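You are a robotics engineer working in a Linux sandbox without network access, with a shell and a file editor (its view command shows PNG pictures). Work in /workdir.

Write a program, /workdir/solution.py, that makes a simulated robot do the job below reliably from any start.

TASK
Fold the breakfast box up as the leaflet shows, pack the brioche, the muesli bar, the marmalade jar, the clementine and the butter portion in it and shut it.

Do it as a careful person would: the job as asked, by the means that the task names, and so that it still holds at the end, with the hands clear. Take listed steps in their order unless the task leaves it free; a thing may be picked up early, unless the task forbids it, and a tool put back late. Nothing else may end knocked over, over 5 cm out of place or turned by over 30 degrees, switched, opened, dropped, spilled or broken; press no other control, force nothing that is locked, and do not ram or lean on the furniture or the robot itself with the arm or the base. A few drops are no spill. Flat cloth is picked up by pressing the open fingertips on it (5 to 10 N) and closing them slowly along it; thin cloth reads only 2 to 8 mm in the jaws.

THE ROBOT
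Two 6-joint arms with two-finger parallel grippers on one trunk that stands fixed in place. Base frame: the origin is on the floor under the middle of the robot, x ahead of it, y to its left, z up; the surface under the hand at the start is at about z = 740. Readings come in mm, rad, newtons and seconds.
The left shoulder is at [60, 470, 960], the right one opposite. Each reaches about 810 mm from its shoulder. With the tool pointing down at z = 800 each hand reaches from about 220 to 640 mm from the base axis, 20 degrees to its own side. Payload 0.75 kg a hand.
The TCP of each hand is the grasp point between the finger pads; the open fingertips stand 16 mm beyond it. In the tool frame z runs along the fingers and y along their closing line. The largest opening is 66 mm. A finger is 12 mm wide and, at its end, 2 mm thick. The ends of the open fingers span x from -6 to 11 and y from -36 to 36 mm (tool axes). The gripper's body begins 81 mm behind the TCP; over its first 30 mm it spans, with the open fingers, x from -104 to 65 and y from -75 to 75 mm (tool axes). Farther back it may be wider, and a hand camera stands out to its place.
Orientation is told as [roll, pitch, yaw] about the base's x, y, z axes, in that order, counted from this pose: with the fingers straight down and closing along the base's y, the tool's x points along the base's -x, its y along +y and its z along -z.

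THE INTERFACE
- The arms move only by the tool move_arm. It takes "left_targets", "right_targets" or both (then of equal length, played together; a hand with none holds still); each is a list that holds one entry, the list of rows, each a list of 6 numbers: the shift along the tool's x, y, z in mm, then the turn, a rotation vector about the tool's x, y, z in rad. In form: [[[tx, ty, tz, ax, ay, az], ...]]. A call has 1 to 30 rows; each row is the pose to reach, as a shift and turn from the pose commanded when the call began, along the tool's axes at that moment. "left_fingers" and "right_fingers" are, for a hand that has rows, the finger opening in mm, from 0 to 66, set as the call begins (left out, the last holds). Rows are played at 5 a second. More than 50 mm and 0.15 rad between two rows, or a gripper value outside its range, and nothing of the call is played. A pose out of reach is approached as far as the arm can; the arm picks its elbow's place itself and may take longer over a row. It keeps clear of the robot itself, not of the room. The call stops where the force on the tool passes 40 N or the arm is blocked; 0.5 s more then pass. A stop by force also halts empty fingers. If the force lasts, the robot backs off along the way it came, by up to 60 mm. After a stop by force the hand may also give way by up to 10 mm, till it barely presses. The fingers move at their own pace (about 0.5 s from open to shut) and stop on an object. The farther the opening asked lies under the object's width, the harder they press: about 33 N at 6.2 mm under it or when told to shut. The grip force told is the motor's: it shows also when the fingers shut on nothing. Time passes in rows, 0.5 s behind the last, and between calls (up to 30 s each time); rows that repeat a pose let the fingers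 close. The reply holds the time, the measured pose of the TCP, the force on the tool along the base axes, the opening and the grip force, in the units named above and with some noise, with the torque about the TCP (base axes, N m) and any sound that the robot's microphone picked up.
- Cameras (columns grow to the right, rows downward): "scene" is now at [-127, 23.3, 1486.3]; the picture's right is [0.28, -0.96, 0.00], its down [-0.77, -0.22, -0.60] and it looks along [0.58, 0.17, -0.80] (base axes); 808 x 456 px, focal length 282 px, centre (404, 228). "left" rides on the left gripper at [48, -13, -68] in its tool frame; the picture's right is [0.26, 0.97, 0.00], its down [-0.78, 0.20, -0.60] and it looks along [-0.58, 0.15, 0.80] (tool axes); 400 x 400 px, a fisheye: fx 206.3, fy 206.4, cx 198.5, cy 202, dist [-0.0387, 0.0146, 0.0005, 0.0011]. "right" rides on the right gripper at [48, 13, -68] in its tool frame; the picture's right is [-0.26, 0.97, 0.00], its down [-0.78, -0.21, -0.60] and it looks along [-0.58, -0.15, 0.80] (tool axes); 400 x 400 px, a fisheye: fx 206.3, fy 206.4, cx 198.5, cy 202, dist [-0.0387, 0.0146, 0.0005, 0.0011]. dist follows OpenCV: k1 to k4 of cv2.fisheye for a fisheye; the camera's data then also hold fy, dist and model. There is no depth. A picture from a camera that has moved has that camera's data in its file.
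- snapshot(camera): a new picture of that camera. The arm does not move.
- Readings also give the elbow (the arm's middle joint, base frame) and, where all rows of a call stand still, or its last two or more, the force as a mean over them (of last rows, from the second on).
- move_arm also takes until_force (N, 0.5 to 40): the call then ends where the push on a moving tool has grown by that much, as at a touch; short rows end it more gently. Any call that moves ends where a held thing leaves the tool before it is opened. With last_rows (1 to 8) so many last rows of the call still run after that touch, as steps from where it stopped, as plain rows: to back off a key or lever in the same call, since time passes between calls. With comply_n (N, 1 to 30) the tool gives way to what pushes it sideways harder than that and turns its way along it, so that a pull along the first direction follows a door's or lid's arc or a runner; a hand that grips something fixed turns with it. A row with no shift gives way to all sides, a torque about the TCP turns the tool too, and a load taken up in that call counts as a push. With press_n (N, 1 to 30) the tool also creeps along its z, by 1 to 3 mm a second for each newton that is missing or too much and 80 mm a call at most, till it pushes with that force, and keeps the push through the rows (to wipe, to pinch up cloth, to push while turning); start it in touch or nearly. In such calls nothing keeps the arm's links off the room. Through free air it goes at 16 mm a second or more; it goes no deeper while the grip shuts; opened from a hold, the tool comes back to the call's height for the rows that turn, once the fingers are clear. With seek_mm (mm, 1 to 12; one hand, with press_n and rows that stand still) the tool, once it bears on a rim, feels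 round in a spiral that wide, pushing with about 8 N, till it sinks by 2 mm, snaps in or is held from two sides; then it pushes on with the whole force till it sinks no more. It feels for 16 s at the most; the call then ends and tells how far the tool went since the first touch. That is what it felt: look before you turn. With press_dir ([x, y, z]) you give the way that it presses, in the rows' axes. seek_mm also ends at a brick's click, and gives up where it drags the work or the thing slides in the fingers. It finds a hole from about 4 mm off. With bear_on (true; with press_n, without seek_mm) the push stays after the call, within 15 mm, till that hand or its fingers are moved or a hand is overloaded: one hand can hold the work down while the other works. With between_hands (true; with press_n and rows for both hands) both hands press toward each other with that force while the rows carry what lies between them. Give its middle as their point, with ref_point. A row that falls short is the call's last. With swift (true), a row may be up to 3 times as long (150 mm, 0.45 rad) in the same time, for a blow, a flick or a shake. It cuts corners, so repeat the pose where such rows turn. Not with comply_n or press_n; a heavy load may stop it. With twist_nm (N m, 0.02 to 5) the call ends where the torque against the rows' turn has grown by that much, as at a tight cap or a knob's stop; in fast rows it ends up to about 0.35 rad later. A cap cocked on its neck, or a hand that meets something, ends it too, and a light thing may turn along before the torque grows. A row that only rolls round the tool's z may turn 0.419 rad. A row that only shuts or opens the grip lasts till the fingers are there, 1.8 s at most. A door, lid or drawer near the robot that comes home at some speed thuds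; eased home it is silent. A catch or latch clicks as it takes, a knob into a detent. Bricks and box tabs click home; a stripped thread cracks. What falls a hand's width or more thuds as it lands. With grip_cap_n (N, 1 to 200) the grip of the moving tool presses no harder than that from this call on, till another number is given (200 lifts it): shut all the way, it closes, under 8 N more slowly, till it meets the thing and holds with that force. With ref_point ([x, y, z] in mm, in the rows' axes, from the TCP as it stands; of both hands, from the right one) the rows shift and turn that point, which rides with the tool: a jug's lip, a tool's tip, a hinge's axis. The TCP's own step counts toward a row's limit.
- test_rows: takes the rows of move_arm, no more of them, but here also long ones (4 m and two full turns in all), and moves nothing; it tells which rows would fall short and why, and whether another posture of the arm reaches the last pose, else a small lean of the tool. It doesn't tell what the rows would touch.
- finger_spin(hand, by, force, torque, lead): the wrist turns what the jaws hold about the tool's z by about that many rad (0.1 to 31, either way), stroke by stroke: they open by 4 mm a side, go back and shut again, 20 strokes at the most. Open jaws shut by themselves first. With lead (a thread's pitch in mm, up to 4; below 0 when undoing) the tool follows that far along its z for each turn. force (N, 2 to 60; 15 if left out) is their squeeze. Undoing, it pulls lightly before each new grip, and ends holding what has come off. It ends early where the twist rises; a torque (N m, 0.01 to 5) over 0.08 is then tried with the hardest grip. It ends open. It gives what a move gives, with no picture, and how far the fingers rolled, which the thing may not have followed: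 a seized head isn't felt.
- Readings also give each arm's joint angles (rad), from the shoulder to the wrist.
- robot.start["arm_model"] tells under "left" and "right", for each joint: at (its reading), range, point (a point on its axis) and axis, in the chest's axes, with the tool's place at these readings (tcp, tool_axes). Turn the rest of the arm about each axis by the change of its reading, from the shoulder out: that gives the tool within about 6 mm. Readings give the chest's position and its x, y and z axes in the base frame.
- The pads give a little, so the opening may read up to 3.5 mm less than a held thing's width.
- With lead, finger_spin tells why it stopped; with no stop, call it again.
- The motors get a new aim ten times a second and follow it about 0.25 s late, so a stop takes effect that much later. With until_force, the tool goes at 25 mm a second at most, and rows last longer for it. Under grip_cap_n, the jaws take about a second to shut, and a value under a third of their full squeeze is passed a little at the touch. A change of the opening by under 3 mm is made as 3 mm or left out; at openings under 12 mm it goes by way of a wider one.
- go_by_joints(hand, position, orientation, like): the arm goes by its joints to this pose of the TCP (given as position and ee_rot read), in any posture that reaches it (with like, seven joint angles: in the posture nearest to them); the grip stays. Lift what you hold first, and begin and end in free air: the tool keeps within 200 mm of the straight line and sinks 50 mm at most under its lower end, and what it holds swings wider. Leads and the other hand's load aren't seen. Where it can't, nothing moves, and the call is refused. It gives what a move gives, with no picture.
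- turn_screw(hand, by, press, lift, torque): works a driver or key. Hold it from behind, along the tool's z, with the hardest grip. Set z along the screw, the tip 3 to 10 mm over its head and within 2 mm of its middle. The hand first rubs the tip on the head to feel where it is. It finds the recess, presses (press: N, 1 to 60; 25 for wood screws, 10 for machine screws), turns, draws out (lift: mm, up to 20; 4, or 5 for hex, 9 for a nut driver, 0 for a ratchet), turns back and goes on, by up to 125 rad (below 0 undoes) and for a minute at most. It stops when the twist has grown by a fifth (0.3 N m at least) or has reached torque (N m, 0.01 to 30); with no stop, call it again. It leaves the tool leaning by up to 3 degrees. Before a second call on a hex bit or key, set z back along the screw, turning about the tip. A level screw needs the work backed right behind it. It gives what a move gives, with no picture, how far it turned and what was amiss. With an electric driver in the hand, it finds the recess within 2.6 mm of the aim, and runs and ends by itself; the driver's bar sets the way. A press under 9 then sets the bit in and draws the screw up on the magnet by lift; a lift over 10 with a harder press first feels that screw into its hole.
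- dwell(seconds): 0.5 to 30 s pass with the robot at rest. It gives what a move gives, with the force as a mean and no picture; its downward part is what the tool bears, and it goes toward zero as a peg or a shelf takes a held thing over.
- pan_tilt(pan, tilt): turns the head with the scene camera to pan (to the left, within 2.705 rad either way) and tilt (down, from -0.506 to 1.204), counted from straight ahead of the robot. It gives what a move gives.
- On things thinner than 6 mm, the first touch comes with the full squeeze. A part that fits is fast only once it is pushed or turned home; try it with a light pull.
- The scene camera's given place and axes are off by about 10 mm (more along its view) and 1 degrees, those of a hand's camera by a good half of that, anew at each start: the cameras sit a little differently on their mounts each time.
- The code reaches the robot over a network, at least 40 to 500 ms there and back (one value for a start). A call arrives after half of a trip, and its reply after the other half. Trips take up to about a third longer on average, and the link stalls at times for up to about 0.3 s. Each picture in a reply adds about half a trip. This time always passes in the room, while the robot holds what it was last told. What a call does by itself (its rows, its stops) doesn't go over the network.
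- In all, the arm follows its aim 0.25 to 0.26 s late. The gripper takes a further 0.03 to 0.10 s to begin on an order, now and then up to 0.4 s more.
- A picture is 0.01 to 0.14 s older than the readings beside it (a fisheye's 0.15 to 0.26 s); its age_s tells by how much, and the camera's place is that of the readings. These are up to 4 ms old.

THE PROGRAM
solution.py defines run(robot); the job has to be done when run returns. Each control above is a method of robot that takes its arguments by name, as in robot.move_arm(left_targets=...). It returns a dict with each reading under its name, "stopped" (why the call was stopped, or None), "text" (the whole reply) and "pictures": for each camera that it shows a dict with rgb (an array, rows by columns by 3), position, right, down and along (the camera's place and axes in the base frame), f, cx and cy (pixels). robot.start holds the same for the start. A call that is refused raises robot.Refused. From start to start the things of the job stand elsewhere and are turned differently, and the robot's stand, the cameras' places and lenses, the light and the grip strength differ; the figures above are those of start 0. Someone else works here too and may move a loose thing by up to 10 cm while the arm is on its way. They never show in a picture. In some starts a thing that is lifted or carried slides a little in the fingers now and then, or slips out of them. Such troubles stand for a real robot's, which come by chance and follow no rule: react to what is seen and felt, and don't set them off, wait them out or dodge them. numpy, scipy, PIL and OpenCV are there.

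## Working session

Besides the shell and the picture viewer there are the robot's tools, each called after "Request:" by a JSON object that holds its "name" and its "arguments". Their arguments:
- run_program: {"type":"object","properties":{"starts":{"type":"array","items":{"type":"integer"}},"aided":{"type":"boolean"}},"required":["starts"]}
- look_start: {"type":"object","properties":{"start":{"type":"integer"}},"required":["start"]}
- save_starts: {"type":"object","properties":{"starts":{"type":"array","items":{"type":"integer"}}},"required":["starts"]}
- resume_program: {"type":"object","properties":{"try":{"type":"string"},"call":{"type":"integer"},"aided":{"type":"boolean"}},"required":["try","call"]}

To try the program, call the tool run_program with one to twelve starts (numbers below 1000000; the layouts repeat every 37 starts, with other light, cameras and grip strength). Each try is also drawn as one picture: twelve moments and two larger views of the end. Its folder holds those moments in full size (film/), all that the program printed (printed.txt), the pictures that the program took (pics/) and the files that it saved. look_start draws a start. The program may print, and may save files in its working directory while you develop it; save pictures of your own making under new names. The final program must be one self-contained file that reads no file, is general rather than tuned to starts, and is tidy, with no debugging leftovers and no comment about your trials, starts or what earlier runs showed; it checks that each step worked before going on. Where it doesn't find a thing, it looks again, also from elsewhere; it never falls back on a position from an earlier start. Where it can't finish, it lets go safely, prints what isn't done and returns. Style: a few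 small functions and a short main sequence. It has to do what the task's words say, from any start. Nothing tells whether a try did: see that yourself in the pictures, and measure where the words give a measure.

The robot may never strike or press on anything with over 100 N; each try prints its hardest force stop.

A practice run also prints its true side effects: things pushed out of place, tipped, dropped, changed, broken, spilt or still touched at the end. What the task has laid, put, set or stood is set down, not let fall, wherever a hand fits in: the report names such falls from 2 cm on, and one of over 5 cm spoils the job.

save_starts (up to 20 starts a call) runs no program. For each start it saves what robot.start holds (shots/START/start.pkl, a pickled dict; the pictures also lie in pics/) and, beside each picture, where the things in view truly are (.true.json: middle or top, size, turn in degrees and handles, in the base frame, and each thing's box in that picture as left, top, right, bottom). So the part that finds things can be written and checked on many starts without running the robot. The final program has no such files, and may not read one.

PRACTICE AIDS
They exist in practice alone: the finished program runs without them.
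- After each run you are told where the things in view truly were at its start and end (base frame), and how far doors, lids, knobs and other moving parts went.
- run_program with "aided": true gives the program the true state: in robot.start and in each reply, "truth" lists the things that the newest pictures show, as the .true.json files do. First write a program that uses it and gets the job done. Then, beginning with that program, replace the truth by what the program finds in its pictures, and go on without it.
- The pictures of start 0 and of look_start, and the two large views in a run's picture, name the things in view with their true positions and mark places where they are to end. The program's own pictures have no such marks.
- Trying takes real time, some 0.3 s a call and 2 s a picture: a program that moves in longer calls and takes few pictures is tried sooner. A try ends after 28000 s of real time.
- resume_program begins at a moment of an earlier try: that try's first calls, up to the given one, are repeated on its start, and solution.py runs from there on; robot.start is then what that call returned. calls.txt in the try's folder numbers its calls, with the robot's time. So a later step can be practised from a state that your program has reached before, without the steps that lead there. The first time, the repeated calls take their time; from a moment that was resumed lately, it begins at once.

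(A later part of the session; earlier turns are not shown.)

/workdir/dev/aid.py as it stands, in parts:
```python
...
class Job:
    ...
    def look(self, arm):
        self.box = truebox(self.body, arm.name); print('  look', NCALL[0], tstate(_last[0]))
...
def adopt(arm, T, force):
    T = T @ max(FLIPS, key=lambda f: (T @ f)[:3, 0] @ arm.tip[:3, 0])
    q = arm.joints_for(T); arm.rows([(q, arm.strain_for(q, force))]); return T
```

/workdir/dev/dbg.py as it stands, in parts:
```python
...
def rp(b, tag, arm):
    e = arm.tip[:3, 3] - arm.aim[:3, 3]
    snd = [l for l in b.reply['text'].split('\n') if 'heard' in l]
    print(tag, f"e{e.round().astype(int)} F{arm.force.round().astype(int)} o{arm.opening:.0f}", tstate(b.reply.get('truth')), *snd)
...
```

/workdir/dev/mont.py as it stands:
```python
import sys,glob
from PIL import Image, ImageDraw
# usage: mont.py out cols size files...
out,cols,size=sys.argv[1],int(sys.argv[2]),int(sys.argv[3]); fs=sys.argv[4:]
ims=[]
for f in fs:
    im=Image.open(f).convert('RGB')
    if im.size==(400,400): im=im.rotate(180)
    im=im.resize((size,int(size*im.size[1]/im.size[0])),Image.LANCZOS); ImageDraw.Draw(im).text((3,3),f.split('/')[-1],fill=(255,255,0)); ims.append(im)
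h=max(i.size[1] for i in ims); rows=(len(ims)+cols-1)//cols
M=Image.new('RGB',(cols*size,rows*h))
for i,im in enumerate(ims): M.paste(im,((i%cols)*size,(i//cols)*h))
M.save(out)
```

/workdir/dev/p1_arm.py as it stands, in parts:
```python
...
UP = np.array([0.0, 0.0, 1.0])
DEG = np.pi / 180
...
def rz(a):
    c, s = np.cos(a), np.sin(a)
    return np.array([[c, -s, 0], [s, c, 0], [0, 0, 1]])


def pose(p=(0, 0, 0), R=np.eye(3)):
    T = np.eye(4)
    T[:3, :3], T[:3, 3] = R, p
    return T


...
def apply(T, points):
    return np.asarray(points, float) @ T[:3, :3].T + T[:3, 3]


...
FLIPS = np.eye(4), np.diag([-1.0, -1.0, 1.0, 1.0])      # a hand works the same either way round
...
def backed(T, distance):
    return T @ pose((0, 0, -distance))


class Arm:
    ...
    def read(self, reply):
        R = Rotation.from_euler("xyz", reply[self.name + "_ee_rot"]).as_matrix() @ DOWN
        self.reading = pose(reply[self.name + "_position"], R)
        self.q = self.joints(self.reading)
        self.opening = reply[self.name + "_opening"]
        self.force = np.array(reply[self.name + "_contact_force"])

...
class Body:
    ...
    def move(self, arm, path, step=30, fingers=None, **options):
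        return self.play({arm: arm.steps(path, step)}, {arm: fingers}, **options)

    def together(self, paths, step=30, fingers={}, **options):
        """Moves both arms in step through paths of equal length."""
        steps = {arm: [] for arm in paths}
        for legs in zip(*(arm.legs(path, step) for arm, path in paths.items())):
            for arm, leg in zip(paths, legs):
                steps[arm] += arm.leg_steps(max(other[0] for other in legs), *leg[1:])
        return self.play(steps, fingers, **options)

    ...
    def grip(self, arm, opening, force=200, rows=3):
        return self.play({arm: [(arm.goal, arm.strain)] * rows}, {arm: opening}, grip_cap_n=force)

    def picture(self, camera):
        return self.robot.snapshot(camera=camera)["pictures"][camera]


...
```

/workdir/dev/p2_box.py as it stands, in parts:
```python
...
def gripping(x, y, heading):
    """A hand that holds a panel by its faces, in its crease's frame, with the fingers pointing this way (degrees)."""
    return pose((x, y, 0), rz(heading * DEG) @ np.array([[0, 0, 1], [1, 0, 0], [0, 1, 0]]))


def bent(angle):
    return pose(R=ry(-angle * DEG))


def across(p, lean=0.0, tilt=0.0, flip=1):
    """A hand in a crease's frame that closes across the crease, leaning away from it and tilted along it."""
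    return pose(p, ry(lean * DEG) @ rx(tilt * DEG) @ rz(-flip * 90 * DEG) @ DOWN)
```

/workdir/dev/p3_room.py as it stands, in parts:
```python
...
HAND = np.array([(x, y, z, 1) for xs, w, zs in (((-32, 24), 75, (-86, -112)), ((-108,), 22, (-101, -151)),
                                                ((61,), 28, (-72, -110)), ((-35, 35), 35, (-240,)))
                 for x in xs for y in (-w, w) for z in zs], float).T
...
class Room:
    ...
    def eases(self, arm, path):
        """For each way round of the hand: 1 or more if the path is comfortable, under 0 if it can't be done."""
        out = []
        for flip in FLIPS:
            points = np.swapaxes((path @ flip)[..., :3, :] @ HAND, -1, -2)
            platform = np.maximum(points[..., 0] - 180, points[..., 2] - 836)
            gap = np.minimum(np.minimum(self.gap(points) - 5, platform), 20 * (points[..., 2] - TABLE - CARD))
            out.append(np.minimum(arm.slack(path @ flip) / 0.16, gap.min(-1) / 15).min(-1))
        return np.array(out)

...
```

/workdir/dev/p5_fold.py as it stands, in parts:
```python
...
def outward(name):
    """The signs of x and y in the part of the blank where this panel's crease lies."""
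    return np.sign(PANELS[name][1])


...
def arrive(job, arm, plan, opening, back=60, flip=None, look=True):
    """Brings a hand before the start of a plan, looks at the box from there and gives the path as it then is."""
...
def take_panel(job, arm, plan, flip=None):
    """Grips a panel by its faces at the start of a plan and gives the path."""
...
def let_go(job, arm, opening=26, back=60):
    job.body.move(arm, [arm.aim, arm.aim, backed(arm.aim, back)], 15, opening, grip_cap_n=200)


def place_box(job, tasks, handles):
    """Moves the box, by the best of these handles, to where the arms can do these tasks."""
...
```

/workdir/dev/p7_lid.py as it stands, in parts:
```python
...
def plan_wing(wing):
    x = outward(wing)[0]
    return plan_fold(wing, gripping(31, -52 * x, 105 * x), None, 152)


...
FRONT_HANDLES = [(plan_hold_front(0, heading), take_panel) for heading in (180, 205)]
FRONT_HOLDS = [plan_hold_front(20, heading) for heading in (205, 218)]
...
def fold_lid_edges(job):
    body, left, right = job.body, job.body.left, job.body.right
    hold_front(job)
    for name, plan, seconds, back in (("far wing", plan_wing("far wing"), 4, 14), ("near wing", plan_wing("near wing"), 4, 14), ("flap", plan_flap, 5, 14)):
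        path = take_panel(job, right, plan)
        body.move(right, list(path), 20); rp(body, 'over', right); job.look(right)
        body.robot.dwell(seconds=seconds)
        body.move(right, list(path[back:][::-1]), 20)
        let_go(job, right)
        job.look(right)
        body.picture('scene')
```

View /workdir/view/top.png

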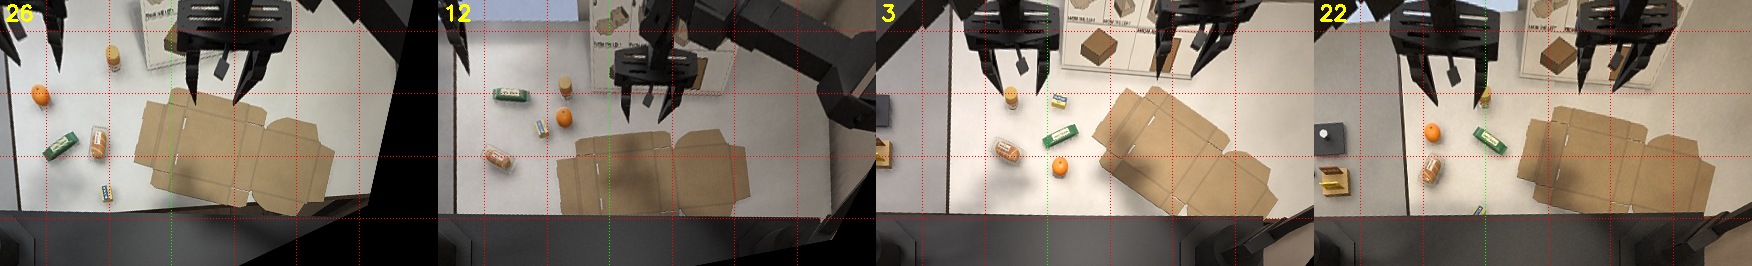

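```bash
cd /workdir && python - <<'EOF'
s = open('dev/p3_room.py').read()
s = s.replace('''        out = []
        for flip in FLIPS:''', '''        out, path = [], np.concatenate([backed(path[..., :1, :, :], 60), path], -3)
        for flip in FLIPS:''').replace("((-35, 35), 35, (-240,))", "((-45, 45), 45, (-260,))")
open('dev/p3_room.py','w').write(s)
EOF
cat > dev/e41.py <<'EOF'
FOODY = 150
DONE = {'far': 89, 'near': 90, 'far front ear': 90, 'near front ear': 90, 'far back ear': 86, 'near back ear': 86, 'front': 90, 'top': 84, 'inner': 96, 'back': 30}
def run(robot):
    job = Job(robot, 26, DONE); b = job.body; L, R = b.left, b.right
    place_box(job, [(L, *FRONT_HOLDS)] + [(R, plan) for plan in (plan_wing("far wing"), plan_wing("near wing"), plan_flap)], FRONT_HANDLES)
    fold_lid_edges(job)
EOF
./mk dev/e41.py
```

```text
(no output)
```

Request:
{"name": "resume_program", "arguments": {"try": "078_start26", "call": 237, "aided": true}}

```text
start 26: the program ran to its end; ended at 826 s after 53 calls; force stops 0; side effects: bb box front is still touched; bb box inner is still touched; picture: runs/079_start26/film.png
truly, at the start (base frame, mm): breakfast box middle [423.0, -117.0, 741.0], turned 168.0 degrees; brioche middle [413.0, 219.0, 757.0], turned -7.0 degrees; breakfast box inside top [422.0, -119.0, 743.0], turned 168.0 degrees; muesli bar middle [411.0, 337.0, 749.0], turned 127.0 degrees; marmalade jar middle [664.0, 177.0, 760.0], turned 74.0 degrees; clementine middle [554.0, 393.0, 759.0], turned 70.0 degrees; butter portion middle [271.0, 197.0, 748.0], turned 11.0 degrees; breakfast box right side middle [295.0, -90.0, 741.0], turned to 0.0 degrees (shut 90.0, open 0.0); breakfast box right front ear middle [320.0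, 30.0, 741.0], turned to -0.0 degrees (shut 90.0, open 0.0); breakfast box right back ear middle [270.0, -210.0, 741.0], turned to 0.0 degrees (shut 90.0, open 0.0); breakfast box front wall middle [449.0, 6.0, 741.0], turned to -0.0 degrees (shut 90.0, open 0.0); breakfast box wall top middle [455.0, 38.0, 741.0], turned to -0.0 degrees (shut 90.0, open 0.0); breakfast box back wall middle [397.0, -240.0, 741.0], turned to -0.0 degrees (shut 90.0, open 0.0); breakfast box inner wall middle [462.0, 69.0, 741.0], turned to -0.0 degrees (shut 90.0, open 0.0); breakfast box right lid wing middle [254.0, -337.0, 741.0], turned to 0.0 degrees (shut 90.0, open 0.0); breakfast box left side middle [551.0, -144.0, 741.0], turned to 0.0 degrees (shut 90.0, open 0.0)
truly, at the end (base frame, mm): breakfast box middle [364.0, -58.0, 741.0], turned -173.0 degrees; brioche middle [413.0, 219.0, 757.0], turned -7.0 degrees; breakfast box inside top [365.0, -59.0, 743.0], turned -173.0 degrees; muesli bar middle [411.0, 337.0, 749.0], turned 127.0 degrees; marmalade jar middle [664.0, 177.0, 760.0], turned 74.0 degrees; clementine middle [554.0, 393.0, 759.0], turned 70.0 degrees; butter portion middle [271.0, 197.0, 748.0], turned 11.0 degrees; breakfast box wall top middle [353.0, 35.0, 800.0], turned to 83.3 degrees (shut 90.0, open 0.0); breakfast box inner wall middle [353.0, 32.0, 772.0], turned to 97.1 degrees (shut 90.0, open 0.0); breakfast box front wall middle [353.0, 38.0, 771.0], turned to 89.6 degrees (shut 90.0, open 0.0); breakfast box right front ear middle [281.0, 26.0, 771.0], turned to 89.6 degrees (shut 90.0, open 0.0); breakfast box lid flap middle [402.0, -360.0, 875.0], turned to 78.2 degrees (shut 90.0, open 0.0); breakfast box right side middle [263.0,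 -70.0, 771.0], turned to 89.0 degrees (shut 90.0, open 0.0); breakfast box lid middle [392.0, -286.0, 809.0], turned to 2.1 degrees (shut 90.0, open 0.0); breakfast box left side middle [465.0, -45.0, 771.0], turned to 90.5 degrees (shut 90.0, open 0.0); breakfast box right lid wing middle [293.0, -291.0, 831.0], turned to 83.5 degrees (shut 90.0, open 0.0)
truly, parts that move: breakfast box right side turns from 90 (shut) to 0 (open) degrees: 0 at the start, 0 to 148.7 on the way, 89 at the end; breakfast box right front ear turns from 90 (shut) to 0 (open) degrees: -0 at the start, -30.4 to 149.6 on the way, 89.6 at the end; breakfast box right back ear turns from 90 (shut) to 0 (open) degrees: 0 at the start, -29.8 to 150 on the way, 86.2 at the end; breakfast box front wall turns from 90 (shut) to 0 (open) degrees: -0 at the start, -6.2 to 90.5 on the way, 89.6 at the end; breakfast box wall top turns from 90 (shut) to 0 (open) degrees: -0 at the start, -1.1 to 93.2 on the way, 83.3 at the end; breakfast box back wall turns from 90 (shut) to 0 (open) degrees: -0 at the start, -7.2 to 83.7 on the way, 30.5 at the end; breakfast box inner wall turns from 90 (shut) to 0 (open) degrees: -0 at the start, -0.9 to 122.4 on the way, 97.1 at the end; breakfast box right lid wing turns from 90 (shut) to 0 (open) degrees: 0 at the start, -0.5 to 142.9 on the way, 83.5 at the end
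frame [365. -60.] 7 foot 0.9 [2.7, 1.5, 1.3, 1.6, 1.1] 0s
  look 4 box[438, -140, 741] -7 t0 top=84 inner=95 front=90 farFE=90 far=91 near=89 farBE=86 nearBE=86 back=30 
  look 9 box[365, -58, 741] 7 t0 
frame [365. -58.] 7 foot 0.9 [2.7, 1.5, 1.2, 1.5, 1.0] 0s
  look 12 box[365, -58, 741] 7 t0 nearFE=90 
  look 18 box[365, -58, 741] 7 t0 inner=97 lid=3 
over e[ 3 -3 -1] F[2 0 2] o4 box[364, -58, 743] 7 t1 farW=140 flap=-26 lid=-3 
  look 23 box[364, -58, 743] 7 t1 
  look 27 box[364, -58, 741] 7 t0 flap=-12 farW=82 lid=1 
  look 31 box[364, -58, 741] 7 t0 
over e[-1  0 -1] F[-6  0  0] o3 box[364, -58, 742] 7 t0 nearW=142 flap=-29 lid=-3 
  look 36 box[364, -58, 742] 7 t0 
  look 40 box[364, -58, 741] 7 t0 flap=0 nearW=84 
  look 44 box[364, -58, 741] 7 t0 
over e[ 1 -3  0] F[-4 -5  3] o2 box[364, -58, 741] 7 t0 flap=133 lid=2 
  look 48 box[364, -58, 741] 7 t0 
  look 52 box[364, -58, 741] 7 t0 flap=78
```

```bash
cd /workdir && cat >> dev/p7_lid.py <<'EOF'


def plan_nip(wing):
    """One finger lies on the lid and one on the half-folded wing, and they close them like a book."""
    x = outward(wing)[0]

    def plan(box):
        halves = 90 - np.linspace(box.angles[wing], 150, 7) / 2
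        return np.array([box.crease(wing) @ bent(180 - a) @ gripping(29 * np.cos(a * DEG) - 5.5, -56 * x, 90 * x) for a in halves])
    return plan


def pushing_lid(box, angle):
    """The right hand and its force where it has turned the lid this far from flat."""
    back, reach = min(angle, 90), np.interp(angle, (30, 90, 110), (150, 110, 60))
    p = apply(bent(back), (58, 0, 0)) + apply(bent(angle), (reach, 0, -1.5))
    force = np.interp(angle, (30, 90, 110), (0, 2, 4)) * bent(angle)[:3, 2]
    crease = box.crease("back")
    return crease @ across(p, np.interp(angle, (30, 90, 150), (82, 45, 0))), crease[:3, :3] @ force


def plan_shut(box):
    return np.array([pushing_lid(box, angle)[0] for angle in range(25, 181, 5)])


def plan_tuck(box):
    """The left fingertips stop the tray, rise before the flap, push it in and go down with it."""
    return np.array([box.crease("front") @ across((x, 0, z), 58) @ pose(R=rz(90 * DEG))
                     for x, z in ((4, 45), (30, 55), (30, 118), (-26, 112), (-20, 72))])
EOF
python - <<'EOF'
s = open('/workdir/dev/e41.py').read()
s = s[:s.index("def run")] + '''def run(robot):
    job = Job(robot, 26, {**DONE, 'far wing': 82, 'near wing': 84, 'flap': 78}); b = job.body; L, R = b.left, b.right
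    for wing, cap in (('far wing', 200), ('near wing', 20)):
        print(job.room.eases(R, plan_nip(wing)(job.box)))
        path = arrive(job, R, plan_nip(wing), 66)
        b.move(R, path[:1], 10); rp(b, 'at', R)
        b.move(R, path, 10, 0, grip_cap_n=15); rp(b, 'nip', R)
        b.grip(R, 0, cap, 20); rp(b, 'nip', R); job.look(R)
        b.move(R, [*path[::-1], backed(path[0], 60)], 15, 66, grip_cap_n=200); job.look(R)
    adopt(L, FRONT_HOLDS[0](job.box)[0], -8 * UP); let_go(job, L, 40)
    print(job.room.eases(R, plan_shut(job.box)), job.room.eases(L, plan_tuck(job.box)))
    tuck = arrive(job, L, plan_tuck, 20); b.move(L, tuck[:1], 10)
    flip = FLIPS[np.argmax(job.room.eases(R, plan_shut(job.box)))]
    arrive(job, R, plan_shut, 0, flip=flip)
    box = job.box
    def push(angles): return [(T @ flip, f) for T, f in (pushing_lid(box, a) for a in angles)]
    for a in (range(25, 91, 5), range(95, 121, 5), range(125, 141, 5), range(145, 151, 5)):
        b.move(R, push(a), 12); rp(b, a[-1], R); b.picture('left')
    b.move(L, tuck[1:4], 8); rp(b, 'tuck', L); job.look(L)
    b.together({L: tuck[4:], R: push([170])}, 4); rp(b, 'down', R); job.look(L)
'''
open('/workdir/dev/e41.py','w').write(s)
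EOF
./mk dev/e41.py; tail -1 runs/079_start26/calls.txt
```

```text
290 825.4 s snapshot
```

Request:
{"name": "resume_program", "arguments": {"try": "079_start26", "call": 290, "aided": true}}

```text
start 26: the program ran to its end; ended at 917 s after 40 calls; force stops 0; side effects: bb box lid is still touched; picture: runs/080_start26/film.png
truly, at the start (base frame, mm): breakfast box middle [423.0, -117.0, 741.0], turned 168.0 degrees; brioche middle [413.0, 219.0, 757.0], turned -7.0 degrees; breakfast box inside top [422.0, -119.0, 743.0], turned 168.0 degrees; muesli bar middle [411.0, 337.0, 749.0], turned 127.0 degrees; marmalade jar middle [664.0, 177.0, 760.0], turned 74.0 degrees; clementine middle [554.0, 393.0, 759.0], turned 70.0 degrees; butter portion middle [271.0, 197.0, 748.0], turned 11.0 degrees; breakfast box right side middle [295.0, -90.0, 741.0], turned to 0.0 degrees (shut 90.0, open 0.0); breakfast box right front ear middle [320.0, 30.0, 741.0], turned to -0.0 degrees (shut 90.0, open 0.0); breakfast box right back ear middle [270.0, -210.0, 741.0], turned to 0.0 degrees (shut 90.0, open 0.0); breakfast box front wall middle [449.0, 6.0, 741.0], turned to -0.0 degrees (shut 90.0, open 0.0); breakfast box wall top middle [455.0, 38.0, 741.0], turned to -0.0 degrees (shut 90.0, open 0.0); breakfast box back wall middle [397.0, -240.0, 741.0], turned to -0.0 degrees (shut 90.0, open 0.0); breakfast box inner wall middle [462.0, 69.0, 741.0], turned to -0.0 degrees (shut 90.0, open 0.0); breakfast box right lid wing middle [254.0, -337.0, 741.0], turned to 0.0 degrees (shut 90.0, open 0.0); breakfast box left side middle [551.0, -144.0, 741.0], turned to 0.0 degrees (shut 90.0, open 0.0)
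truly, at the end (base frame, mm): breakfast box middle [368.0, -18.0, 741.0], turned -166.0 degrees; brioche middle [413.0, 219.0, 757.0], turned -7.0 degrees; breakfast box inside top [368.0, -20.0, 743.0], turned -166.0 degrees; muesli bar middle [411.0, 337.0, 749.0], turned 127.0 degrees; marmalade jar middle [664.0, 177.0, 760.0], turned 74.0 degrees; butter portion middle [271.0, 197.0, 748.0], turned 11.0 degrees; breakfast box wall top middle [346.0, 73.0, 800.0], turned to 82.0 degrees (shut 90.0, open 0.0); breakfast box lid middle [376.0, -53.0, 869.0], turned to 40.1 degrees (shut 90.0, open 0.0); breakfast box inner wall middle [347.0, 69.0, 772.0], turned to 97.2 degrees (shut 90.0, open 0.0); breakfast box front wall middle [345.0, 76.0, 771.0], turned to 89.6 degrees (shut 90.0, open 0.0); breakfast box back wall middle [390.0, -111.0, 771.0], turned to 90.6 degrees (shut 90.0, open 0.0); breakfast box left back ear middle [460.0, -88.0, 771.0], turned to 96.0 degrees (shut 90.0, open 0.0); breakfast box lid flap middle [357.0, 28.0, 930.0], turned to 68.5 degrees (shut 90.0, open 0.0); breakfast box left lid wing middle [476.0, -10.0, 858.0], turned to 63.3 degrees (shut 90.0, open 0.0); breakfast box right back ear middle [318.0, -123.0, 771.0], turned to 95.8 degrees (shut 90.0, open 0.0); breakfast box right lid wing middle [275.0, -57.0, 857.0], turned to 84.2 degrees (shut 90.0, open 0.0)
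truly, parts that move: breakfast box right side turns from 90 (shut) to 0 (open) degrees: 0 at the start, 0 to 89.1 on the way, 89 at the end; breakfast box right front ear turns from 90 (shut) to 0 (open) degrees: -0 at the start, -0 to 90 on the way, 90 at the end; breakfast box right back ear turns from 90 (shut) to 0 (open) degrees: 0 at the start, 0 to 99.3 on the way, 95.8 at the end; breakfast box front wall turns from 90 (shut) to 0 (open) degrees: -0 at the start, -0 to 90.4 on the way, 89.6 at the end; breakfast box wall top turns from 90 (shut) to 0 (open) degrees: -0 at the start, -0 to 84.7 on the way, 82 at the end; breakfast box back wall turns from 90 (shut) to 0 (open) degrees: -0 at the start, -0 to 90.8 on the way, 90.6 at the end; breakfast box inner wall turns from 90 (shut) to 0 (open) degrees: -0 at the start, -0 to 97.3 on the way, 97.2 at the end; breakfast box right lid wing turns from 90 (shut) to 0 (open) degrees: 0 at the start, 0 to 142.9 on the way, 84.2 at the end
[-0.2  3.7]
  look 3 box[364, -58, 741] 7 t0 top=83 inner=97 front=90 nearFE=90 flap=78 near=89 farW=82 far=90 lid=2 
at e[ 11 -24   4] F[  4 -12   8] o66 box[365, -55, 741] 8 t0 
nip e[ 12 -20   5] F[ 9 -9  4] o20 box[363, -51, 741] 6 t0 farW=78 flap=81 
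nip e[ 11 -21   4] F[ 8 -9  3] o20 box[363, -51, 741] 5 t0 
  look 8 box[363, -51, 741] 5 t0 nearBE=86 
  look 10 box[368, -51, 741] 9 t0 flap=78 farW=74 
[4.1 4.8]
  look 13 box[368, -52, 741] 9 t0 nearW=83 
at e[ 13 -25   1] F[  1 -22  12] o66 box[378, -41, 741] 8 t0 
nip e[ 10 -21   1] F[ -6 -19  10] o25 box[386, -32, 741] 9 t0 farBE=86 
nip e[ 10 -22   1] F[ -4 -19  11] o2 box[389, -30, 741] 10 t0 flap=64 
  look 17 box[389, -30, 741] 10 t0 
  look 19 box[372, -47, 741] 10 t0 flap=68 lid=0 
[-0.4  2.4] [2.5 2.7]
  look 23 box[372, -47, 741] 10 t0 
  look 27 box[372, -48, 742] 10 t0 
90 e[-2  3 -1] F[-4 -3  1] o0 box[372, -48, 742] 10 t0 lid=10 back=85 
120 e[-1  1 -2] F[-5 -6  2] o0 box[372, -48, 741] 10 t0 lid=32 back=90 farBE=90 nearBE=90 
140 e[ 8 -6  5] F[ -7 -13  14] o0 box[376, -44, 741] 11 t0 lid=39 farBE=92 
150 e[ 20 -18   3] F[ -4 -16  12] o0 box[378, -42, 741] 11 t0 farBE=98 farW=70 nearBE=97 
tuck e[1 0 4] F[-5  5  2] o20 box[364, -28, 741] 13 t0 farBE=95 farW=68 
  look 38 box[364, -28, 741] 13 t0 nearBE=96 
down e[13  1 21] F[ -9 -13  28] o0 box[367, -18, 741] 14 t0 farW=64 
  look 40 box[367, -18, 741] 14 t0
```

```bash
cd /workdir && ls runs/080_start26/pics/*.png | tr '\n' ' '; python dev/mont.py view/m.png 4 400 $(ls runs/080_start26/pics/*right.png | sed -n '1p;2p;4p;5p')
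```

```text
runs/080_start26/pics/343_scene.png runs/080_start26/pics/344_scene.png runs/080_start26/pics/346_right.png runs/080_start26/pics/351_right.png runs/080_start26/pics/353_right.png runs/080_start26/pics/356_right.png runs/080_start26/pics/360_right.png runs/080_start26/pics/363_right.png runs/080_start26/pics/367_left.png runs/080_start26/pics/371_right.png runs/080_start26/pics/374_left.png runs/080_start26/pics/376_left.png runs/080_start26/pics/378_left.png runs/080_start26/pics/380_left.png runs/080_start26/pics/382_left.png runs/080_start26/pics/384_left.png 
```

View /workdir/view/m.png

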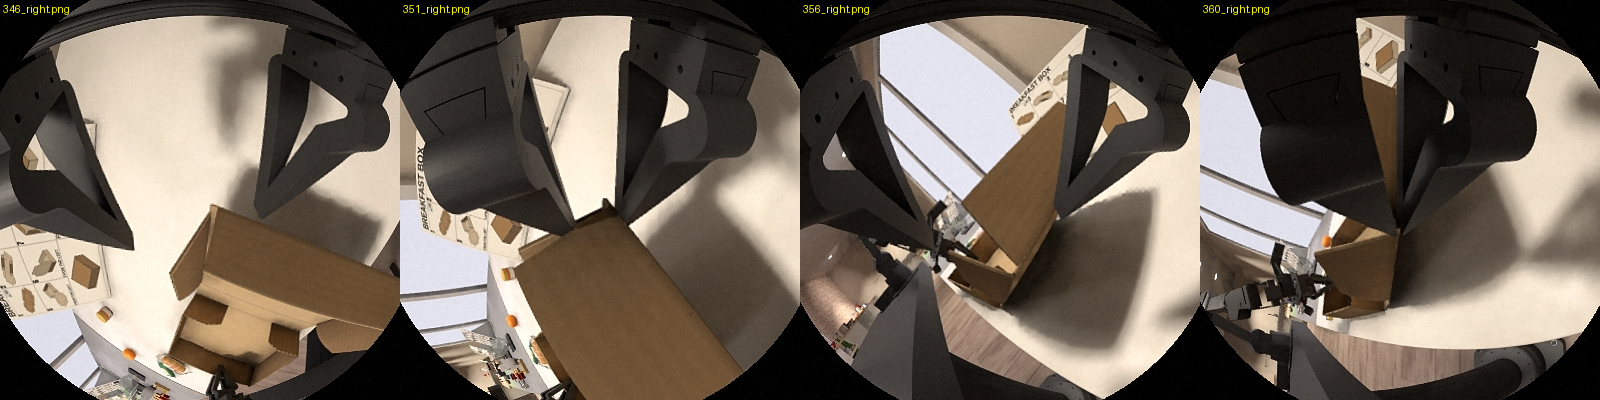

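```bash
cd /workdir && python - <<'EOF'
s = open('/workdir/dev/p7_lid.py').read()
s = s.replace('''        return np.array([box.crease(wing) @ bent(180 - a) @ gripping(29 * np.cos(a * DEG) - 5.5, -56 * x, 90 * x) for a in halves])''',
'''        stages = [(halves[0], -2)] + [(a, 29 * np.cos(a * DEG) - 5.5) for a in halves]
        return np.array([box.crease(wing) @ bent(180 - a) @ gripping(depth, -56 * x, 90 * x) for a, depth in stages])''')
open('/workdir/dev/p7_lid.py','w').write(s)
s = open('/workdir/dev/e41.py').read()
s = s.replace(", 'flap': 78", "").replace("path[:1], 10); rp(b, 'at'", "path[:2], 10); rp(b, 'at'").replace("b.move(R, path, 10, 0", "b.move(R, path[1:], 10, 0")
s = s.replace("    adopt(L,", '''    path = take_panel(job, R, plan_flap); b.move(R, list(path), 20); b.robot.dwell(seconds=3); b.move(R, list(path[14:][::-1]), 20); let_go(job, R); job.look(R)
    adopt(L,''')
open('/workdir/dev/e41.py','w').write(s)
EOF
./mk dev/e41.py
```

```text
(no output)
```

Request:
{"name": "resume_program", "arguments": {"try": "079_start26", "call": 277, "aided": true}}

```text
start 26: the program ran to its end; ended at 915 s after 49 calls; force stops 0; side effects: bb box lid is still touched; picture: runs/081_start26/film.png
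truly, at the start (base frame, mm): breakfast box middle [423.0, -117.0, 741.0], turned 168.0 degrees; brioche middle [413.0, 219.0, 757.0], turned -7.0 degrees; breakfast box inside top [422.0, -119.0, 743.0], turned 168.0 degrees; muesli bar middle [411.0, 337.0, 749.0], turned 127.0 degrees; marmalade jar middle [664.0, 177.0, 760.0], turned 74.0 degrees; clementine middle [554.0, 393.0, 759.0], turned 70.0 degrees; butter portion middle [271.0, 197.0, 748.0], turned 11.0 degrees; breakfast box right side middle [295.0, -90.0, 741.0], turned to 0.0 degrees (shut 90.0, open 0.0); breakfast box right front ear middle [320.0, 30.0, 741.0], turned to -0.0 degrees (shut 90.0, open 0.0); breakfast box right back ear middle [270.0, -210.0, 741.0], turned to 0.0 degrees (shut 90.0, open 0.0); breakfast box front wall middle [449.0, 6.0, 741.0], turned to -0.0 degrees (shut 90.0, open 0.0); breakfast box wall top middle [455.0, 38.0, 741.0], turned to -0.0 degrees (shut 90.0, open 0.0); breakfast box back wall middle [397.0, -240.0, 741.0], turned to -0.0 degrees (shut 90.0, open 0.0); breakfast box inner wall middle [462.0, 69.0, 741.0], turned to -0.0 degrees (shut 90.0, open 0.0); breakfast box right lid wing middle [254.0, -337.0, 741.0], turned to 0.0 degrees (shut 90.0, open 0.0); breakfast box left side middle [551.0, -144.0, 741.0], turned to 0.0 degrees (shut 90.0, open 0.0)
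truly, at the end (base frame, mm): breakfast box middle [353.0, -7.0, 741.0], turned -173.0 degrees; brioche middle [422.0, 222.0, 757.0], turned -11.0 degrees; breakfast box inside top [353.0, -9.0, 743.0], turned -173.0 degrees; muesli bar middle [411.0, 337.0, 749.0], turned 127.0 degrees; marmalade jar middle [664.0, 177.0, 760.0], turned 74.0 degrees; butter portion middle [271.0, 197.0, 748.0], turned 11.0 degrees; breakfast box wall top middle [341.0, 85.0, 800.0], turned to 82.2 degrees (shut 90.0, open 0.0); breakfast box back wall middle [366.0, -103.0, 771.0], turned to 90.4 degrees (shut 90.0, open 0.0); breakfast box inner wall middle [341.0, 82.0, 772.0], turned to 97.1 degrees (shut 90.0, open 0.0); breakfast box lid middle [358.0, -46.0, 871.0], turned to 38.6 degrees (shut 90.0, open 0.0); breakfast box front wall middle [341.0, 89.0, 771.0], turned to 89.6 degrees (shut 90.0, open 0.0); breakfast box left back ear middle [437.0, -90.0, 771.0], turned to 90.0 degrees (shut 90.0, open 0.0); breakfast box right back ear middle [293.0, -109.0, 771.0], turned to 90.1 degrees (shut 90.0, open 0.0); breakfast box lid flap middle [348.0, 33.0, 931.0], turned to 76.4 degrees (shut 90.0, open 0.0); breakfast box left side middle [454.0, 6.0, 771.0], turned to 89.0 degrees (shut 90.0, open 0.0); breakfast box left lid wing middle [457.0, -13.0, 859.0], turned to 77.7 degrees (shut 90.0, open 0.0)
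truly, parts that move: breakfast box right side turns from 90 (shut) to 0 (open) degrees: 0 at the start, 0 to 89.1 on the way, 89 at the end; breakfast box right front ear turns from 90 (shut) to 0 (open) degrees: -0 at the start, -0 to 89.7 on the way, 89.6 at the end; breakfast box right back ear turns from 90 (shut) to 0 (open) degrees: 0 at the start, 0 to 94.2 on the way, 90.1 at the end; breakfast box front wall turns from 90 (shut) to 0 (open) degrees: -0 at the start, -0 to 90.4 on the way, 89.6 at the end; breakfast box wall top turns from 90 (shut) to 0 (open) degrees: -0 at the start, -0 to 84.7 on the way, 82.2 at the end; breakfast box back wall turns from 90 (shut) to 0 (open) degrees: -0 at the start, -0 to 90.6 on the way, 90.4 at the end; breakfast box inner wall turns from 90 (shut) to 0 (open) degrees: -0 at the start, -0 to 97.2 on the way, 97.1 at the end; breakfast box right lid wing turns from 90 (shut) to 0 (open) degrees: 0 at the start, 0 to 169.2 on the way, 99.6 at the end
[-0.4  3.2]
  look 3 box[364, -58, 741] 7 t0 top=83 inner=97 front=90 nearFE=90 farFE=90 near=89 farW=82 far=90 
at e[ 2 -1  1] F[ 8 -1 -4] o66 box[364, -58, 741] 7 t0 
nip e[ 4 -3  4] F[ 8 -2 -3] o0 box[357, -60, 741] 3 t0 flap=2 lid=2 
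nip e[ 4 -3  4] F[ 8 -2 -3] o0 box[356, -60, 741] 3 t0 
  look 7 box[356, -60, 741] 3 t0 
  look 9 box[356, -60, 741] 3 t0 
[0.7 2.3]
  look 12 box[357, -60, 741] 3 t0 nearW=83 nearBE=86 
at e[0 1 0] F[ 0  0 -6] o66 box[357, -60, 741] 3 t0 
nip e[0 0 1] F[-4 -2  5] o7 box[360, -58, 741] 5 t0 nearW=166 lid=4 
nip e[1 0 1] F[-3 -1  4] o6 box[360, -58, 741] 5 t0 nearW=169 
  look 16 box[360, -58, 741] 5 t0 
  look 18 box[360, -58, 741] 5 t0 nearW=100 lid=2 
  look 21 box[360, -58, 741] 5 t0 
  look 28 box[361, -58, 741] 5 t0 flap=76 
[-0.5  2.9] [2.9 3. ]
  look 32 box[361, -58, 741] 5 t0 
  look 36 box[361, -58, 741] 5 t0 
90 e[ 0  1 -1] F[-4 -3  1] o0 box[361, -58, 742] 5 t0 lid=9 back=85 
120 e[ 1  0 -1] F[-5 -6  2] o0 box[361, -57, 741] 5 t0 lid=30 back=90 farBE=90 nearBE=90 
140 e[10 -5  6] F[ -6 -13  16] o0 box[367, -53, 741] 6 t0 lid=38 
150 e[ 21 -16   4] F[ -4 -16  11] o0 box[370, -50, 742] 7 t0 farBE=94 nearBE=93 
tuck e[0 2 1] F[-5  5  1] o19 box[354, -27, 741] 6 t0 farBE=91 farW=78 nearBE=91 
  look 47 box[354, -27, 741] 6 t0 
down e[ 6 -2 -1] F[-2 -6  5] o0 box[353, -8, 741] 7 t0 
  look 49 box[353, -7, 741] 7 t0
```

```bash
cd /workdir; python - <<'EOF'
s = open('/workdir/dev/p7_lid.py').read()
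s = s.replace("gripping(31, -52 * x, 105 * x), None, 152)", "gripping(34, -51 * x, 105 * x), None, 170)")
open('/workdir/dev/p7_lid.py','w').write(s)
s = open('/workdir/dev/e41.py').read()
a, b = s.index("    for wing, cap"), s.index("    adopt(L,")
s = s[:a] + "    fold_lid_edges(job)\n" + s[b:]
s = s.replace("{**DONE, 'far wing': 82, 'near wing': 84}", "DONE").replace("adopt(L, FRONT_HOLDS[0](job.box)[0], -8 * UP); ", "")
open('/workdir/dev/e41.py','w').write(s)
EOF
sed -i 's/4, 14), ("near wing", plan_wing("near wing"), 4, 14)/4, 13), ("near wing", plan_wing("near wing"), 4, 13)/' dev/p7_lid.py; ./mk dev/e41.py
```

```text
(no output)
```

Request:
{"name": "resume_program", "arguments": {"try": "079_start26", "call": 246, "aided": true}}

```text
start 26: the program ran to its end; ended at 873 s after 66 calls; force stops 0; side effects: bb box lid is still touched; picture: runs/082_start26/film.png
truly, at the start (base frame, mm): breakfast box middle [423.0, -117.0, 741.0], turned 168.0 degrees; brioche middle [413.0, 219.0, 757.0], turned -7.0 degrees; breakfast box inside top [422.0, -119.0, 743.0], turned 168.0 degrees; muesli bar middle [411.0, 337.0, 749.0], turned 127.0 degrees; marmalade jar middle [664.0, 177.0, 760.0], turned 74.0 degrees; clementine middle [554.0, 393.0, 759.0], turned 70.0 degrees; butter portion middle [271.0, 197.0, 748.0], turned 11.0 degrees; breakfast box right side middle [295.0, -90.0, 741.0], turned to 0.0 degrees (shut 90.0, open 0.0); breakfast box right front ear middle [320.0, 30.0, 741.0], turned to -0.0 degrees (shut 90.0, open 0.0); breakfast box right back ear middle [270.0, -210.0, 741.0], turned to 0.0 degrees (shut 90.0, open 0.0); breakfast box front wall middle [449.0, 6.0, 741.0], turned to -0.0 degrees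 (shut 90.0, open 0.0); breakfast box wall top middle [455.0, 38.0, 741.0], turned to -0.0 degrees (shut 90.0, open 0.0); breakfast box back wall middle [397.0, -240.0, 741.0], turned to -0.0 degrees (shut 90.0, open 0.0); breakfast box inner wall middle [462.0, 69.0, 741.0], turned to -0.0 degrees (shut 90.0, open 0.0); breakfast box right lid wing middle [254.0, -337.0, 741.0], turned to 0.0 degrees (shut 90.0, open 0.0); breakfast box left side middle [551.0, -144.0, 741.0], turned to 0.0 degrees (shut 90.0, open 0.0)
truly, at the end (base frame, mm): breakfast box middle [355.0, -8.0, 741.0], turned -171.0 degrees; brioche middle [421.0, 221.0, 757.0], turned -12.0 degrees; breakfast box inside top [356.0, -10.0, 743.0], turned -171.0 degrees; muesli bar middle [411.0, 337.0, 749.0], turned 127.0 degrees; marmalade jar middle [664.0, 177.0, 760.0], turned 74.0 degrees; butter portion middle [271.0, 197.0, 748.0], turned 11.0 degrees; breakfast box back wall middle [371.0, -103.0, 771.0], turned to 90.4 degrees (shut 90.0, open 0.0); breakfast box wall top middle [340.0, 84.0, 800.0], turned to 82.1 degrees (shut 90.0, open 0.0); breakfast box inner wall middle [341.0, 81.0, 772.0], turned to 97.1 degrees (shut 90.0, open 0.0); breakfast box lid middle [362.0, -46.0, 871.0], turned to 38.3 degrees (shut 90.0, open 0.0); breakfast box front wall middle [340.0, 88.0, 771.0], turned to 89.6 degrees (shut 90.0, open 0.0); breakfast box left back ear middle [442.0, -88.0, 771.0], turned to 90.2 degrees (shut 90.0, open 0.0); breakfast box right back ear middle [299.0, -112.0, 771.0], turned to 90.3 degrees (shut 90.0, open 0.0); breakfast box lid flap middle [349.0, 32.0, 931.0], turned to 78.5 degrees (shut 90.0, open 0.0); breakfast box left side middle [456.0, 8.0, 771.0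], turned to 89.5 degrees (shut 90.0, open 0.0); breakfast box left lid wing middle [457.0, -10.0, 860.0], turned to 81.5 degrees (shut 90.0, open 0.0)
truly, parts that move: breakfast box right side turns from 90 (shut) to 0 (open) degrees: 0 at the start, 0 to 89.1 on the way, 89 at the end; breakfast box right front ear turns from 90 (shut) to 0 (open) degrees: -0 at the start, -0 to 89.8 on the way, 89.6 at the end; breakfast box right back ear turns from 90 (shut) to 0 (open) degrees: 0 at the start, 0 to 95.4 on the way, 90.3 at the end; breakfast box front wall turns from 90 (shut) to 0 (open) degrees: -0 at the start, -0 to 90.4 on the way, 89.6 at the end; breakfast box wall top turns from 90 (shut) to 0 (open) degrees: -0 at the start, -0 to 84.7 on the way, 82.1 at the end; breakfast box back wall turns from 90 (shut) to 0 (open) degrees: -0 at the start, -0 to 90.6 on the way, 90.4 at the end; breakfast box inner wall turns from 90 (shut) to 0 (open) degrees: -0 at the start, -0 to 97.2 on the way, 97.1 at the end; breakfast box right lid wing turns from 90 (shut) to 0 (open) degrees: 0 at the start, 0 to 148.3 on the way, 87.3 at the end
  look 4 box[365, -58, 741] 7 t0 top=83 nearFE=90 inner=96 front=90 near=89 far=91 nearBE=86 farBE=86 
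  look 10 box[365, -59, 741] 7 t0 lid=3 
over e[ 5 -2 -1] F[4 0 2] o6 box[365, -59, 743] 7 t1 farW=146 flap=-29 lid=-7 
  look 15 box[365, -59, 743] 7 t1 farFE=90 
  look 19 box[365, -59, 741] 7 t0 flap=0 farW=86 
  look 23 box[365, -59, 741] 7 t0 lid=-2 
over e[-2  0 -2] F[-5 -2  0] o6 box[365, -59, 742] 7 t0 nearW=148 flap=-32 lid=-10 
  look 28 box[365, -59, 742] 7 t0 
  look 32 box[365, -59, 741] 7 t0 flap=0 nearW=87 
  look 36 box[364, -59, 741] 7 t0 lid=-3 
over e[ 2 -3  0] F[-4 -4  3] o2 box[365, -58, 741] 7 t0 flap=134 lid=-1 
  look 40 box[365, -58, 741] 7 t0 
  look 44 box[365, -58, 741] 7 t0 flap=79 
[-0.3  2.7] [2.7 2.8]
  look 49 box[365, -58, 741] 7 t0 
  look 53 box[365, -59, 742] 7 t0 
90 e[-2  3 -3] F[-5 -3  2] o0 box[366, -60, 742] 7 t0 lid=6 back=87 
120 e[ 0  1 -3] F[-4 -7  2] o0 box[365, -59, 741] 7 t0 lid=32 back=90 farBE=90 nearBE=90 
140 e[10 -6  5] F[ -7 -15  16] o0 box[372, -54, 741] 8 t0 lid=38 
150 e[ 23 -17   3] F[ -3 -17  12] o0 box[375, -52, 742] 9 t0 farBE=95 farW=85 nearBE=94 
tuck e[ 1  0 -1] F[-4  5  2] o19 box[357, -26, 741] 7 t0 farBE=91 farW=82 nearBE=92 
  look 64 box[357, -26, 741] 7 t0 
down e[ 5 -2 -2] F[-1 -3  6] o0 box[355, -8, 741] 9 t0 
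  look 66 box[355, -8, 741] 9 t0
```

```bash
cd /workdir && python - <<'EOF'
s = open('/workdir/dev/e41.py').read()
s = s[:s.index("def run")] + '''def run(robot):
    job = Job(robot, 26, {**DONE, 'far wing': 86, 'near wing': 87}); b = job.body; L, R = b.left, b.right
    for wing in ('far wing', 'near wing'):
      x = outward(wing)[0]
      for off, r, shove, y in ((0, 29, 0, 56), (10, 29, 0, 56), (-10, 29, 0, 56), (0, 34, 8, 52), (20, 30, 4, 52)):
        def plan(box):
            halves = 90 - np.linspace(box.angles[wing], 115, 5) / 2
            stages = [(halves[0], -2)] + [(a, r * np.cos(a * DEG) - 5.5 + shove * i / 4) for i, a in enumerate(halves)]
            return np.array([box.crease(wing) @ bent(180 - a + off) @ gripping(depth, -y * x, 90 * x) for a, depth in stages])
        path = arrive(job, R, plan, 66, look=False)
        b.move(R, path[:2], 10)
        b.move(R, [*path[1:], path[-1], path[-1]], 10, r * 1.1, grip_cap_n=15); b.picture('right'); rp(b, (off, r, shove, y), R)
        b.move(R, [*path[::-1], backed(path[0], 60)], 15, 66, grip_cap_n=200); job.look(R)
'''
open('/workdir/dev/e43.py','w').write(s)
EOF
./mk dev/e43.py
```

```text
(no output)
```

Request:
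{"name": "resume_program", "arguments": {"try": "082_start26", "call": 278, "aided": true}}

```text
start 26: the program ran to its end; ended at 986 s after 74 calls; force stops 21, the hardest at 58 N; side effects: bb box front is still touched; bb box inner is still touched; picture: runs/083_start26/film.png
truly, at the start (base frame, mm): breakfast box middle [423.0, -117.0, 741.0], turned 168.0 degrees; brioche middle [413.0, 219.0, 757.0], turned -7.0 degrees; breakfast box inside top [422.0, -119.0, 743.0], turned 168.0 degrees; muesli bar middle [411.0, 337.0, 749.0], turned 127.0 degrees; marmalade jar middle [664.0, 177.0, 760.0], turned 74.0 degrees; clementine middle [554.0, 393.0, 759.0], turned 70.0 degrees; butter portion middle [271.0, 197.0, 748.0], turned 11.0 degrees; breakfast box right side middle [295.0, -90.0, 741.0], turned to 0.0 degrees (shut 90.0, open 0.0); breakfast box right front ear middle [320.0, 30.0, 741.0], turned to -0.0 degrees (shut 90.0, open 0.0); breakfast box right back ear middle [270.0, -210.0, 741.0], turned to 0.0 degrees (shut 90.0, open 0.0); breakfast box front wall middle [449.0, 6.0, 741.0], turned to -0.0 degrees (shut 90.0, open 0.0); breakfast box wall top middle [455.0, 38.0, 741.0], turned to -0.0 degrees (shut 90.0, open 0.0); breakfast box back wall middle [397.0, -240.0, 741.0], turned to -0.0 degrees (shut 90.0, open 0.0); breakfast box inner wall middle [462.0, 69.0, 741.0], turned to -0.0 degrees (shut 90.0, open 0.0); breakfast box right lid wing middle [254.0, -337.0, 741.0], turned to 0.0 degrees (shut 90.0, open 0.0); breakfast box left side middle [551.0, -144.0, 741.0], turned to 0.0 degrees (shut 90.0, open 0.0)
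truly, at the end (base frame, mm): breakfast box middle [363.0, -55.0, 742.0], turned -173.0 degrees; brioche middle [413.0, 219.0, 757.0], turned -7.0 degrees; breakfast box inside top [364.0, -57.0, 743.0], turned -173.0 degrees; muesli bar middle [411.0, 337.0, 749.0], turned 127.0 degrees; marmalade jar middle [664.0, 177.0, 760.0], turned 74.0 degrees; clementine middle [554.0, 393.0, 759.0], turned 70.0 degrees; butter portion middle [271.0, 197.0, 748.0], turned 11.0 degrees; breakfast box wall top middle [352.0, 37.0, 800.0], turned to 83.0 degrees (shut 90.0, open 0.0); breakfast box inner wall middle [352.0, 34.0, 772.0], turned to 97.4 degrees (shut 90.0, open 0.0); breakfast box front wall middle [351.0, 41.0, 771.0], turned to 89.7 degrees (shut 90.0, open 0.0); breakfast box lid flap middle [407.0, -397.0, 757.0], turned to -36.8 degrees (shut 90.0, open 0.0); breakfast box right side middle [262.0, -68.0, 771.0], turned to 89.0 degrees (shut 90.0, open 0.0); breakfast box right lid wing middle [296.0, -304.0, 797.0], turned to 87.2 degrees (shut 90.0, open 0.0); breakfast box left side middle [464.0, -42.0, 771.0], turned to 90.5 degrees (shut 90.0, open 0.0); breakfast box lid middle [393.0, -288.0, 774.0], turned to -39.0 degrees (shut 90.0, open 0.0); breakfast box right back ear middle [303.0, -158.0, 771.0], turned to 87.2 degrees (shut 90.0, open 0.0)
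truly, parts that move: breakfast box right side turns from 90 (shut) to 0 (open) degrees: 0 at the start, 0 to 89.1 on the way, 89 at the end; breakfast box right front ear turns from 90 (shut) to 0 (open) degrees: -0 at the start, -0 to 89.9 on the way, 89.8 at the end; breakfast box right back ear turns from 90 (shut) to 0 (open) degrees: 0 at the start, 0 to 87.3 on the way, 87.2 at the end; breakfast box front wall turns from 90 (shut) to 0 (open) degrees: -0 at the start, -0 to 90.3 on the way, 89.7 at the end; breakfast box wall top turns from 90 (shut) to 0 (open) degrees: -0 at the start, -0 to 83.3 on the way, 83 at the end; breakfast box back wall turns from 90 (shut) to 0 (open) degrees: -0 at the start, -0 to 41.1 on the way, 37.8 at the end; breakfast box inner wall turns from 90 (shut) to 0 (open) degrees: -0 at the start, -0 to 97.4 on the way, 97.4 at the end; breakfast box right lid wing turns from 90 (shut) to 0 (open) degrees: 0 at the start, 0 to 148.3 on the way, 87.2 at the end
 t0 
  !! stopped in row 4 (right hand): the force on the tool passed its limit at 58 N (the readings are from after the stop); the commanded pose is now the measured one
  look 51 box[365, -55, 742] 8 t0 
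  !! stopped in row 5 (right hand): the force on the tool passed its limit at 47 N (the readings are from after the stop); the commanded pose is now the measured one
  !! stopped in row 6 (right hand): the force on the tool passed its limit at 46 N (the readings are from after the stop); the commanded pose is now the measured one
  !! stopped in row 6 (right hand): the force on the tool passed its limit at 46 N (the readings are from after the stop); the commanded pose is now the measured one
(-10, 29, 0, 56) e[0 0 0] F[0 1 5] o33 box[365, -55, 742] 8 t0 
  !! stopped in row 4 (right hand): the force on the tool passed its limit at 49 N (the readings are from after the stop); the commanded pose is now the measured one
  look 59 box[364, -55, 742] 7 t0 
  !! stopped in row 4 (right hand): the force on the tool passed its limit at 49 N (the readings are from after the stop); the commanded pose is now the measured one
  !! stopped in row 6 (right hand): the force on the tool passed its limit at 44 N (the readings are from after the stop); the commanded pose is now the measured one
  !! stopped in row 7 (right hand): the force on the tool passed its limit at 45 N (the readings are from after the stop); the commanded pose is now the measured one
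(0, 34, 8, 52) e[0 0 0] F[1 0 4] o38 box[364, -55, 742] 7 t0 lid=-40 
  !! stopped in row 5 (right hand): the force on the tool passed its limit at 44 N (the readings are from after the stop); the commanded pose is now the measured one
  look 66 box[364, -55, 742] 7 t0 
  !! stopped in row 20 (right hand): the force on the tool passed its limit at 40 N (the readings are from after the stop); the commanded pose is now the measured on
  !! stopped in row 8 (right hand): the force on the tool passed its limit at 44 N (the readings are from after the stop); the commanded pose is now the measured one
  !! stopped in row 3 (right hand): the force on the tool passed its limit at 55 N (the readings are from after the stop); the commanded pose is now the measured one
(20, 30, 4, 52) e[0 0 0] F[0 0 6] o46 box[364, -55, 742] 7 t0 
  !! stopped in row 3 (right hand): the force on the tool passed its limit at 46 N (the readings are from after the stop); the commanded pose is now the measured one
  look 74 box[363, -55, 742] 7 t0
```

```bash
cd /workdir && head -16 runs/083_start26/printed.txt | cut -c1-150;  python dev/mont.py view/m.png 4 400 $(ls runs/083_start26/pics/*right.png | sed -n '1p;3p;5p;7p')
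```

```text
(0, 29, 0, 56) e[-5 15  1] F[ 7 -1 -5] o32 box[365, -54, 741] 8 t0 top=83 inner=97 front=90 nearFE=90 farW=86 farFE=90 lid=-43 near=89 flap=-39 
  look 7 box[365, -54, 741] 8 t0 far=90 
(10, 29, 0, 56) e[-1  9  1] F[ 7  1 -4] o32 box[365, -54, 741] 8 t0 
  look 13 box[365, -54, 741] 8 t0 
  !! right hand out of reach, approached as far as the arm can: row 20 (row 20: joint 2 at its end (1 is at the shoulder); short by 11.0 mm and 0.052 
  !! right hand out of reach, approached as far as the arm can: row 1 (row 1: joint 2, 6 at its end (1 is at the shoulder); short by 8.0 mm and 0.035 
  !! right hand out of reach, approached as far as the arm can: row 1 (row 1: joint 2, 6 at its end (1 is at the shoulder); short by 7.0 mm and 0.035 
(-10, 29, 0, 56) e[0 0 0] F[ 5 -2  8] o32 box[365, -54, 741] 8 t0 
  !! right hand out of reach, approached as far as the arm can: row 1 (row 1: joint 2, 6 at its end (1 is at the shoulder); short by 13.0 mm and 0.035
  look 20 box[365, -54, 741] 8 t0 nearBE=87 farBE=87 
  !! right hand out of reach, approached as far as the arm can: row 9 (row 9: joint 6 at its end (1 is at the shoulder); short by 31.0 mm and 0.105 ra
  !! right hand out of reach, approached as far as the arm can: row 2 (row 2: joint 6 at its end (1 is at the shoulder); short by 11.0 mm and 0.052 ra
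  !! right hand out of reach, approached as far as the arm can: row 3 (row 3: joint 6 at its end (1 is at the shoulder); short by 11.0 mm and 0.052 ra
(0, 34, 8, 52) e[0 0 0] F[-1  1  1] o38 box[365, -54, 741] 8 t0 back=41 
  !! right hand out of reach, approached as far as the arm can: row 23 (row 23: joint 2 at its end (1 is at the shoulder); short by 7.0 mm and 0.035 r
  look 28 box[366, -54, 741] 8 t0 flap=-37 nearW=87 
```

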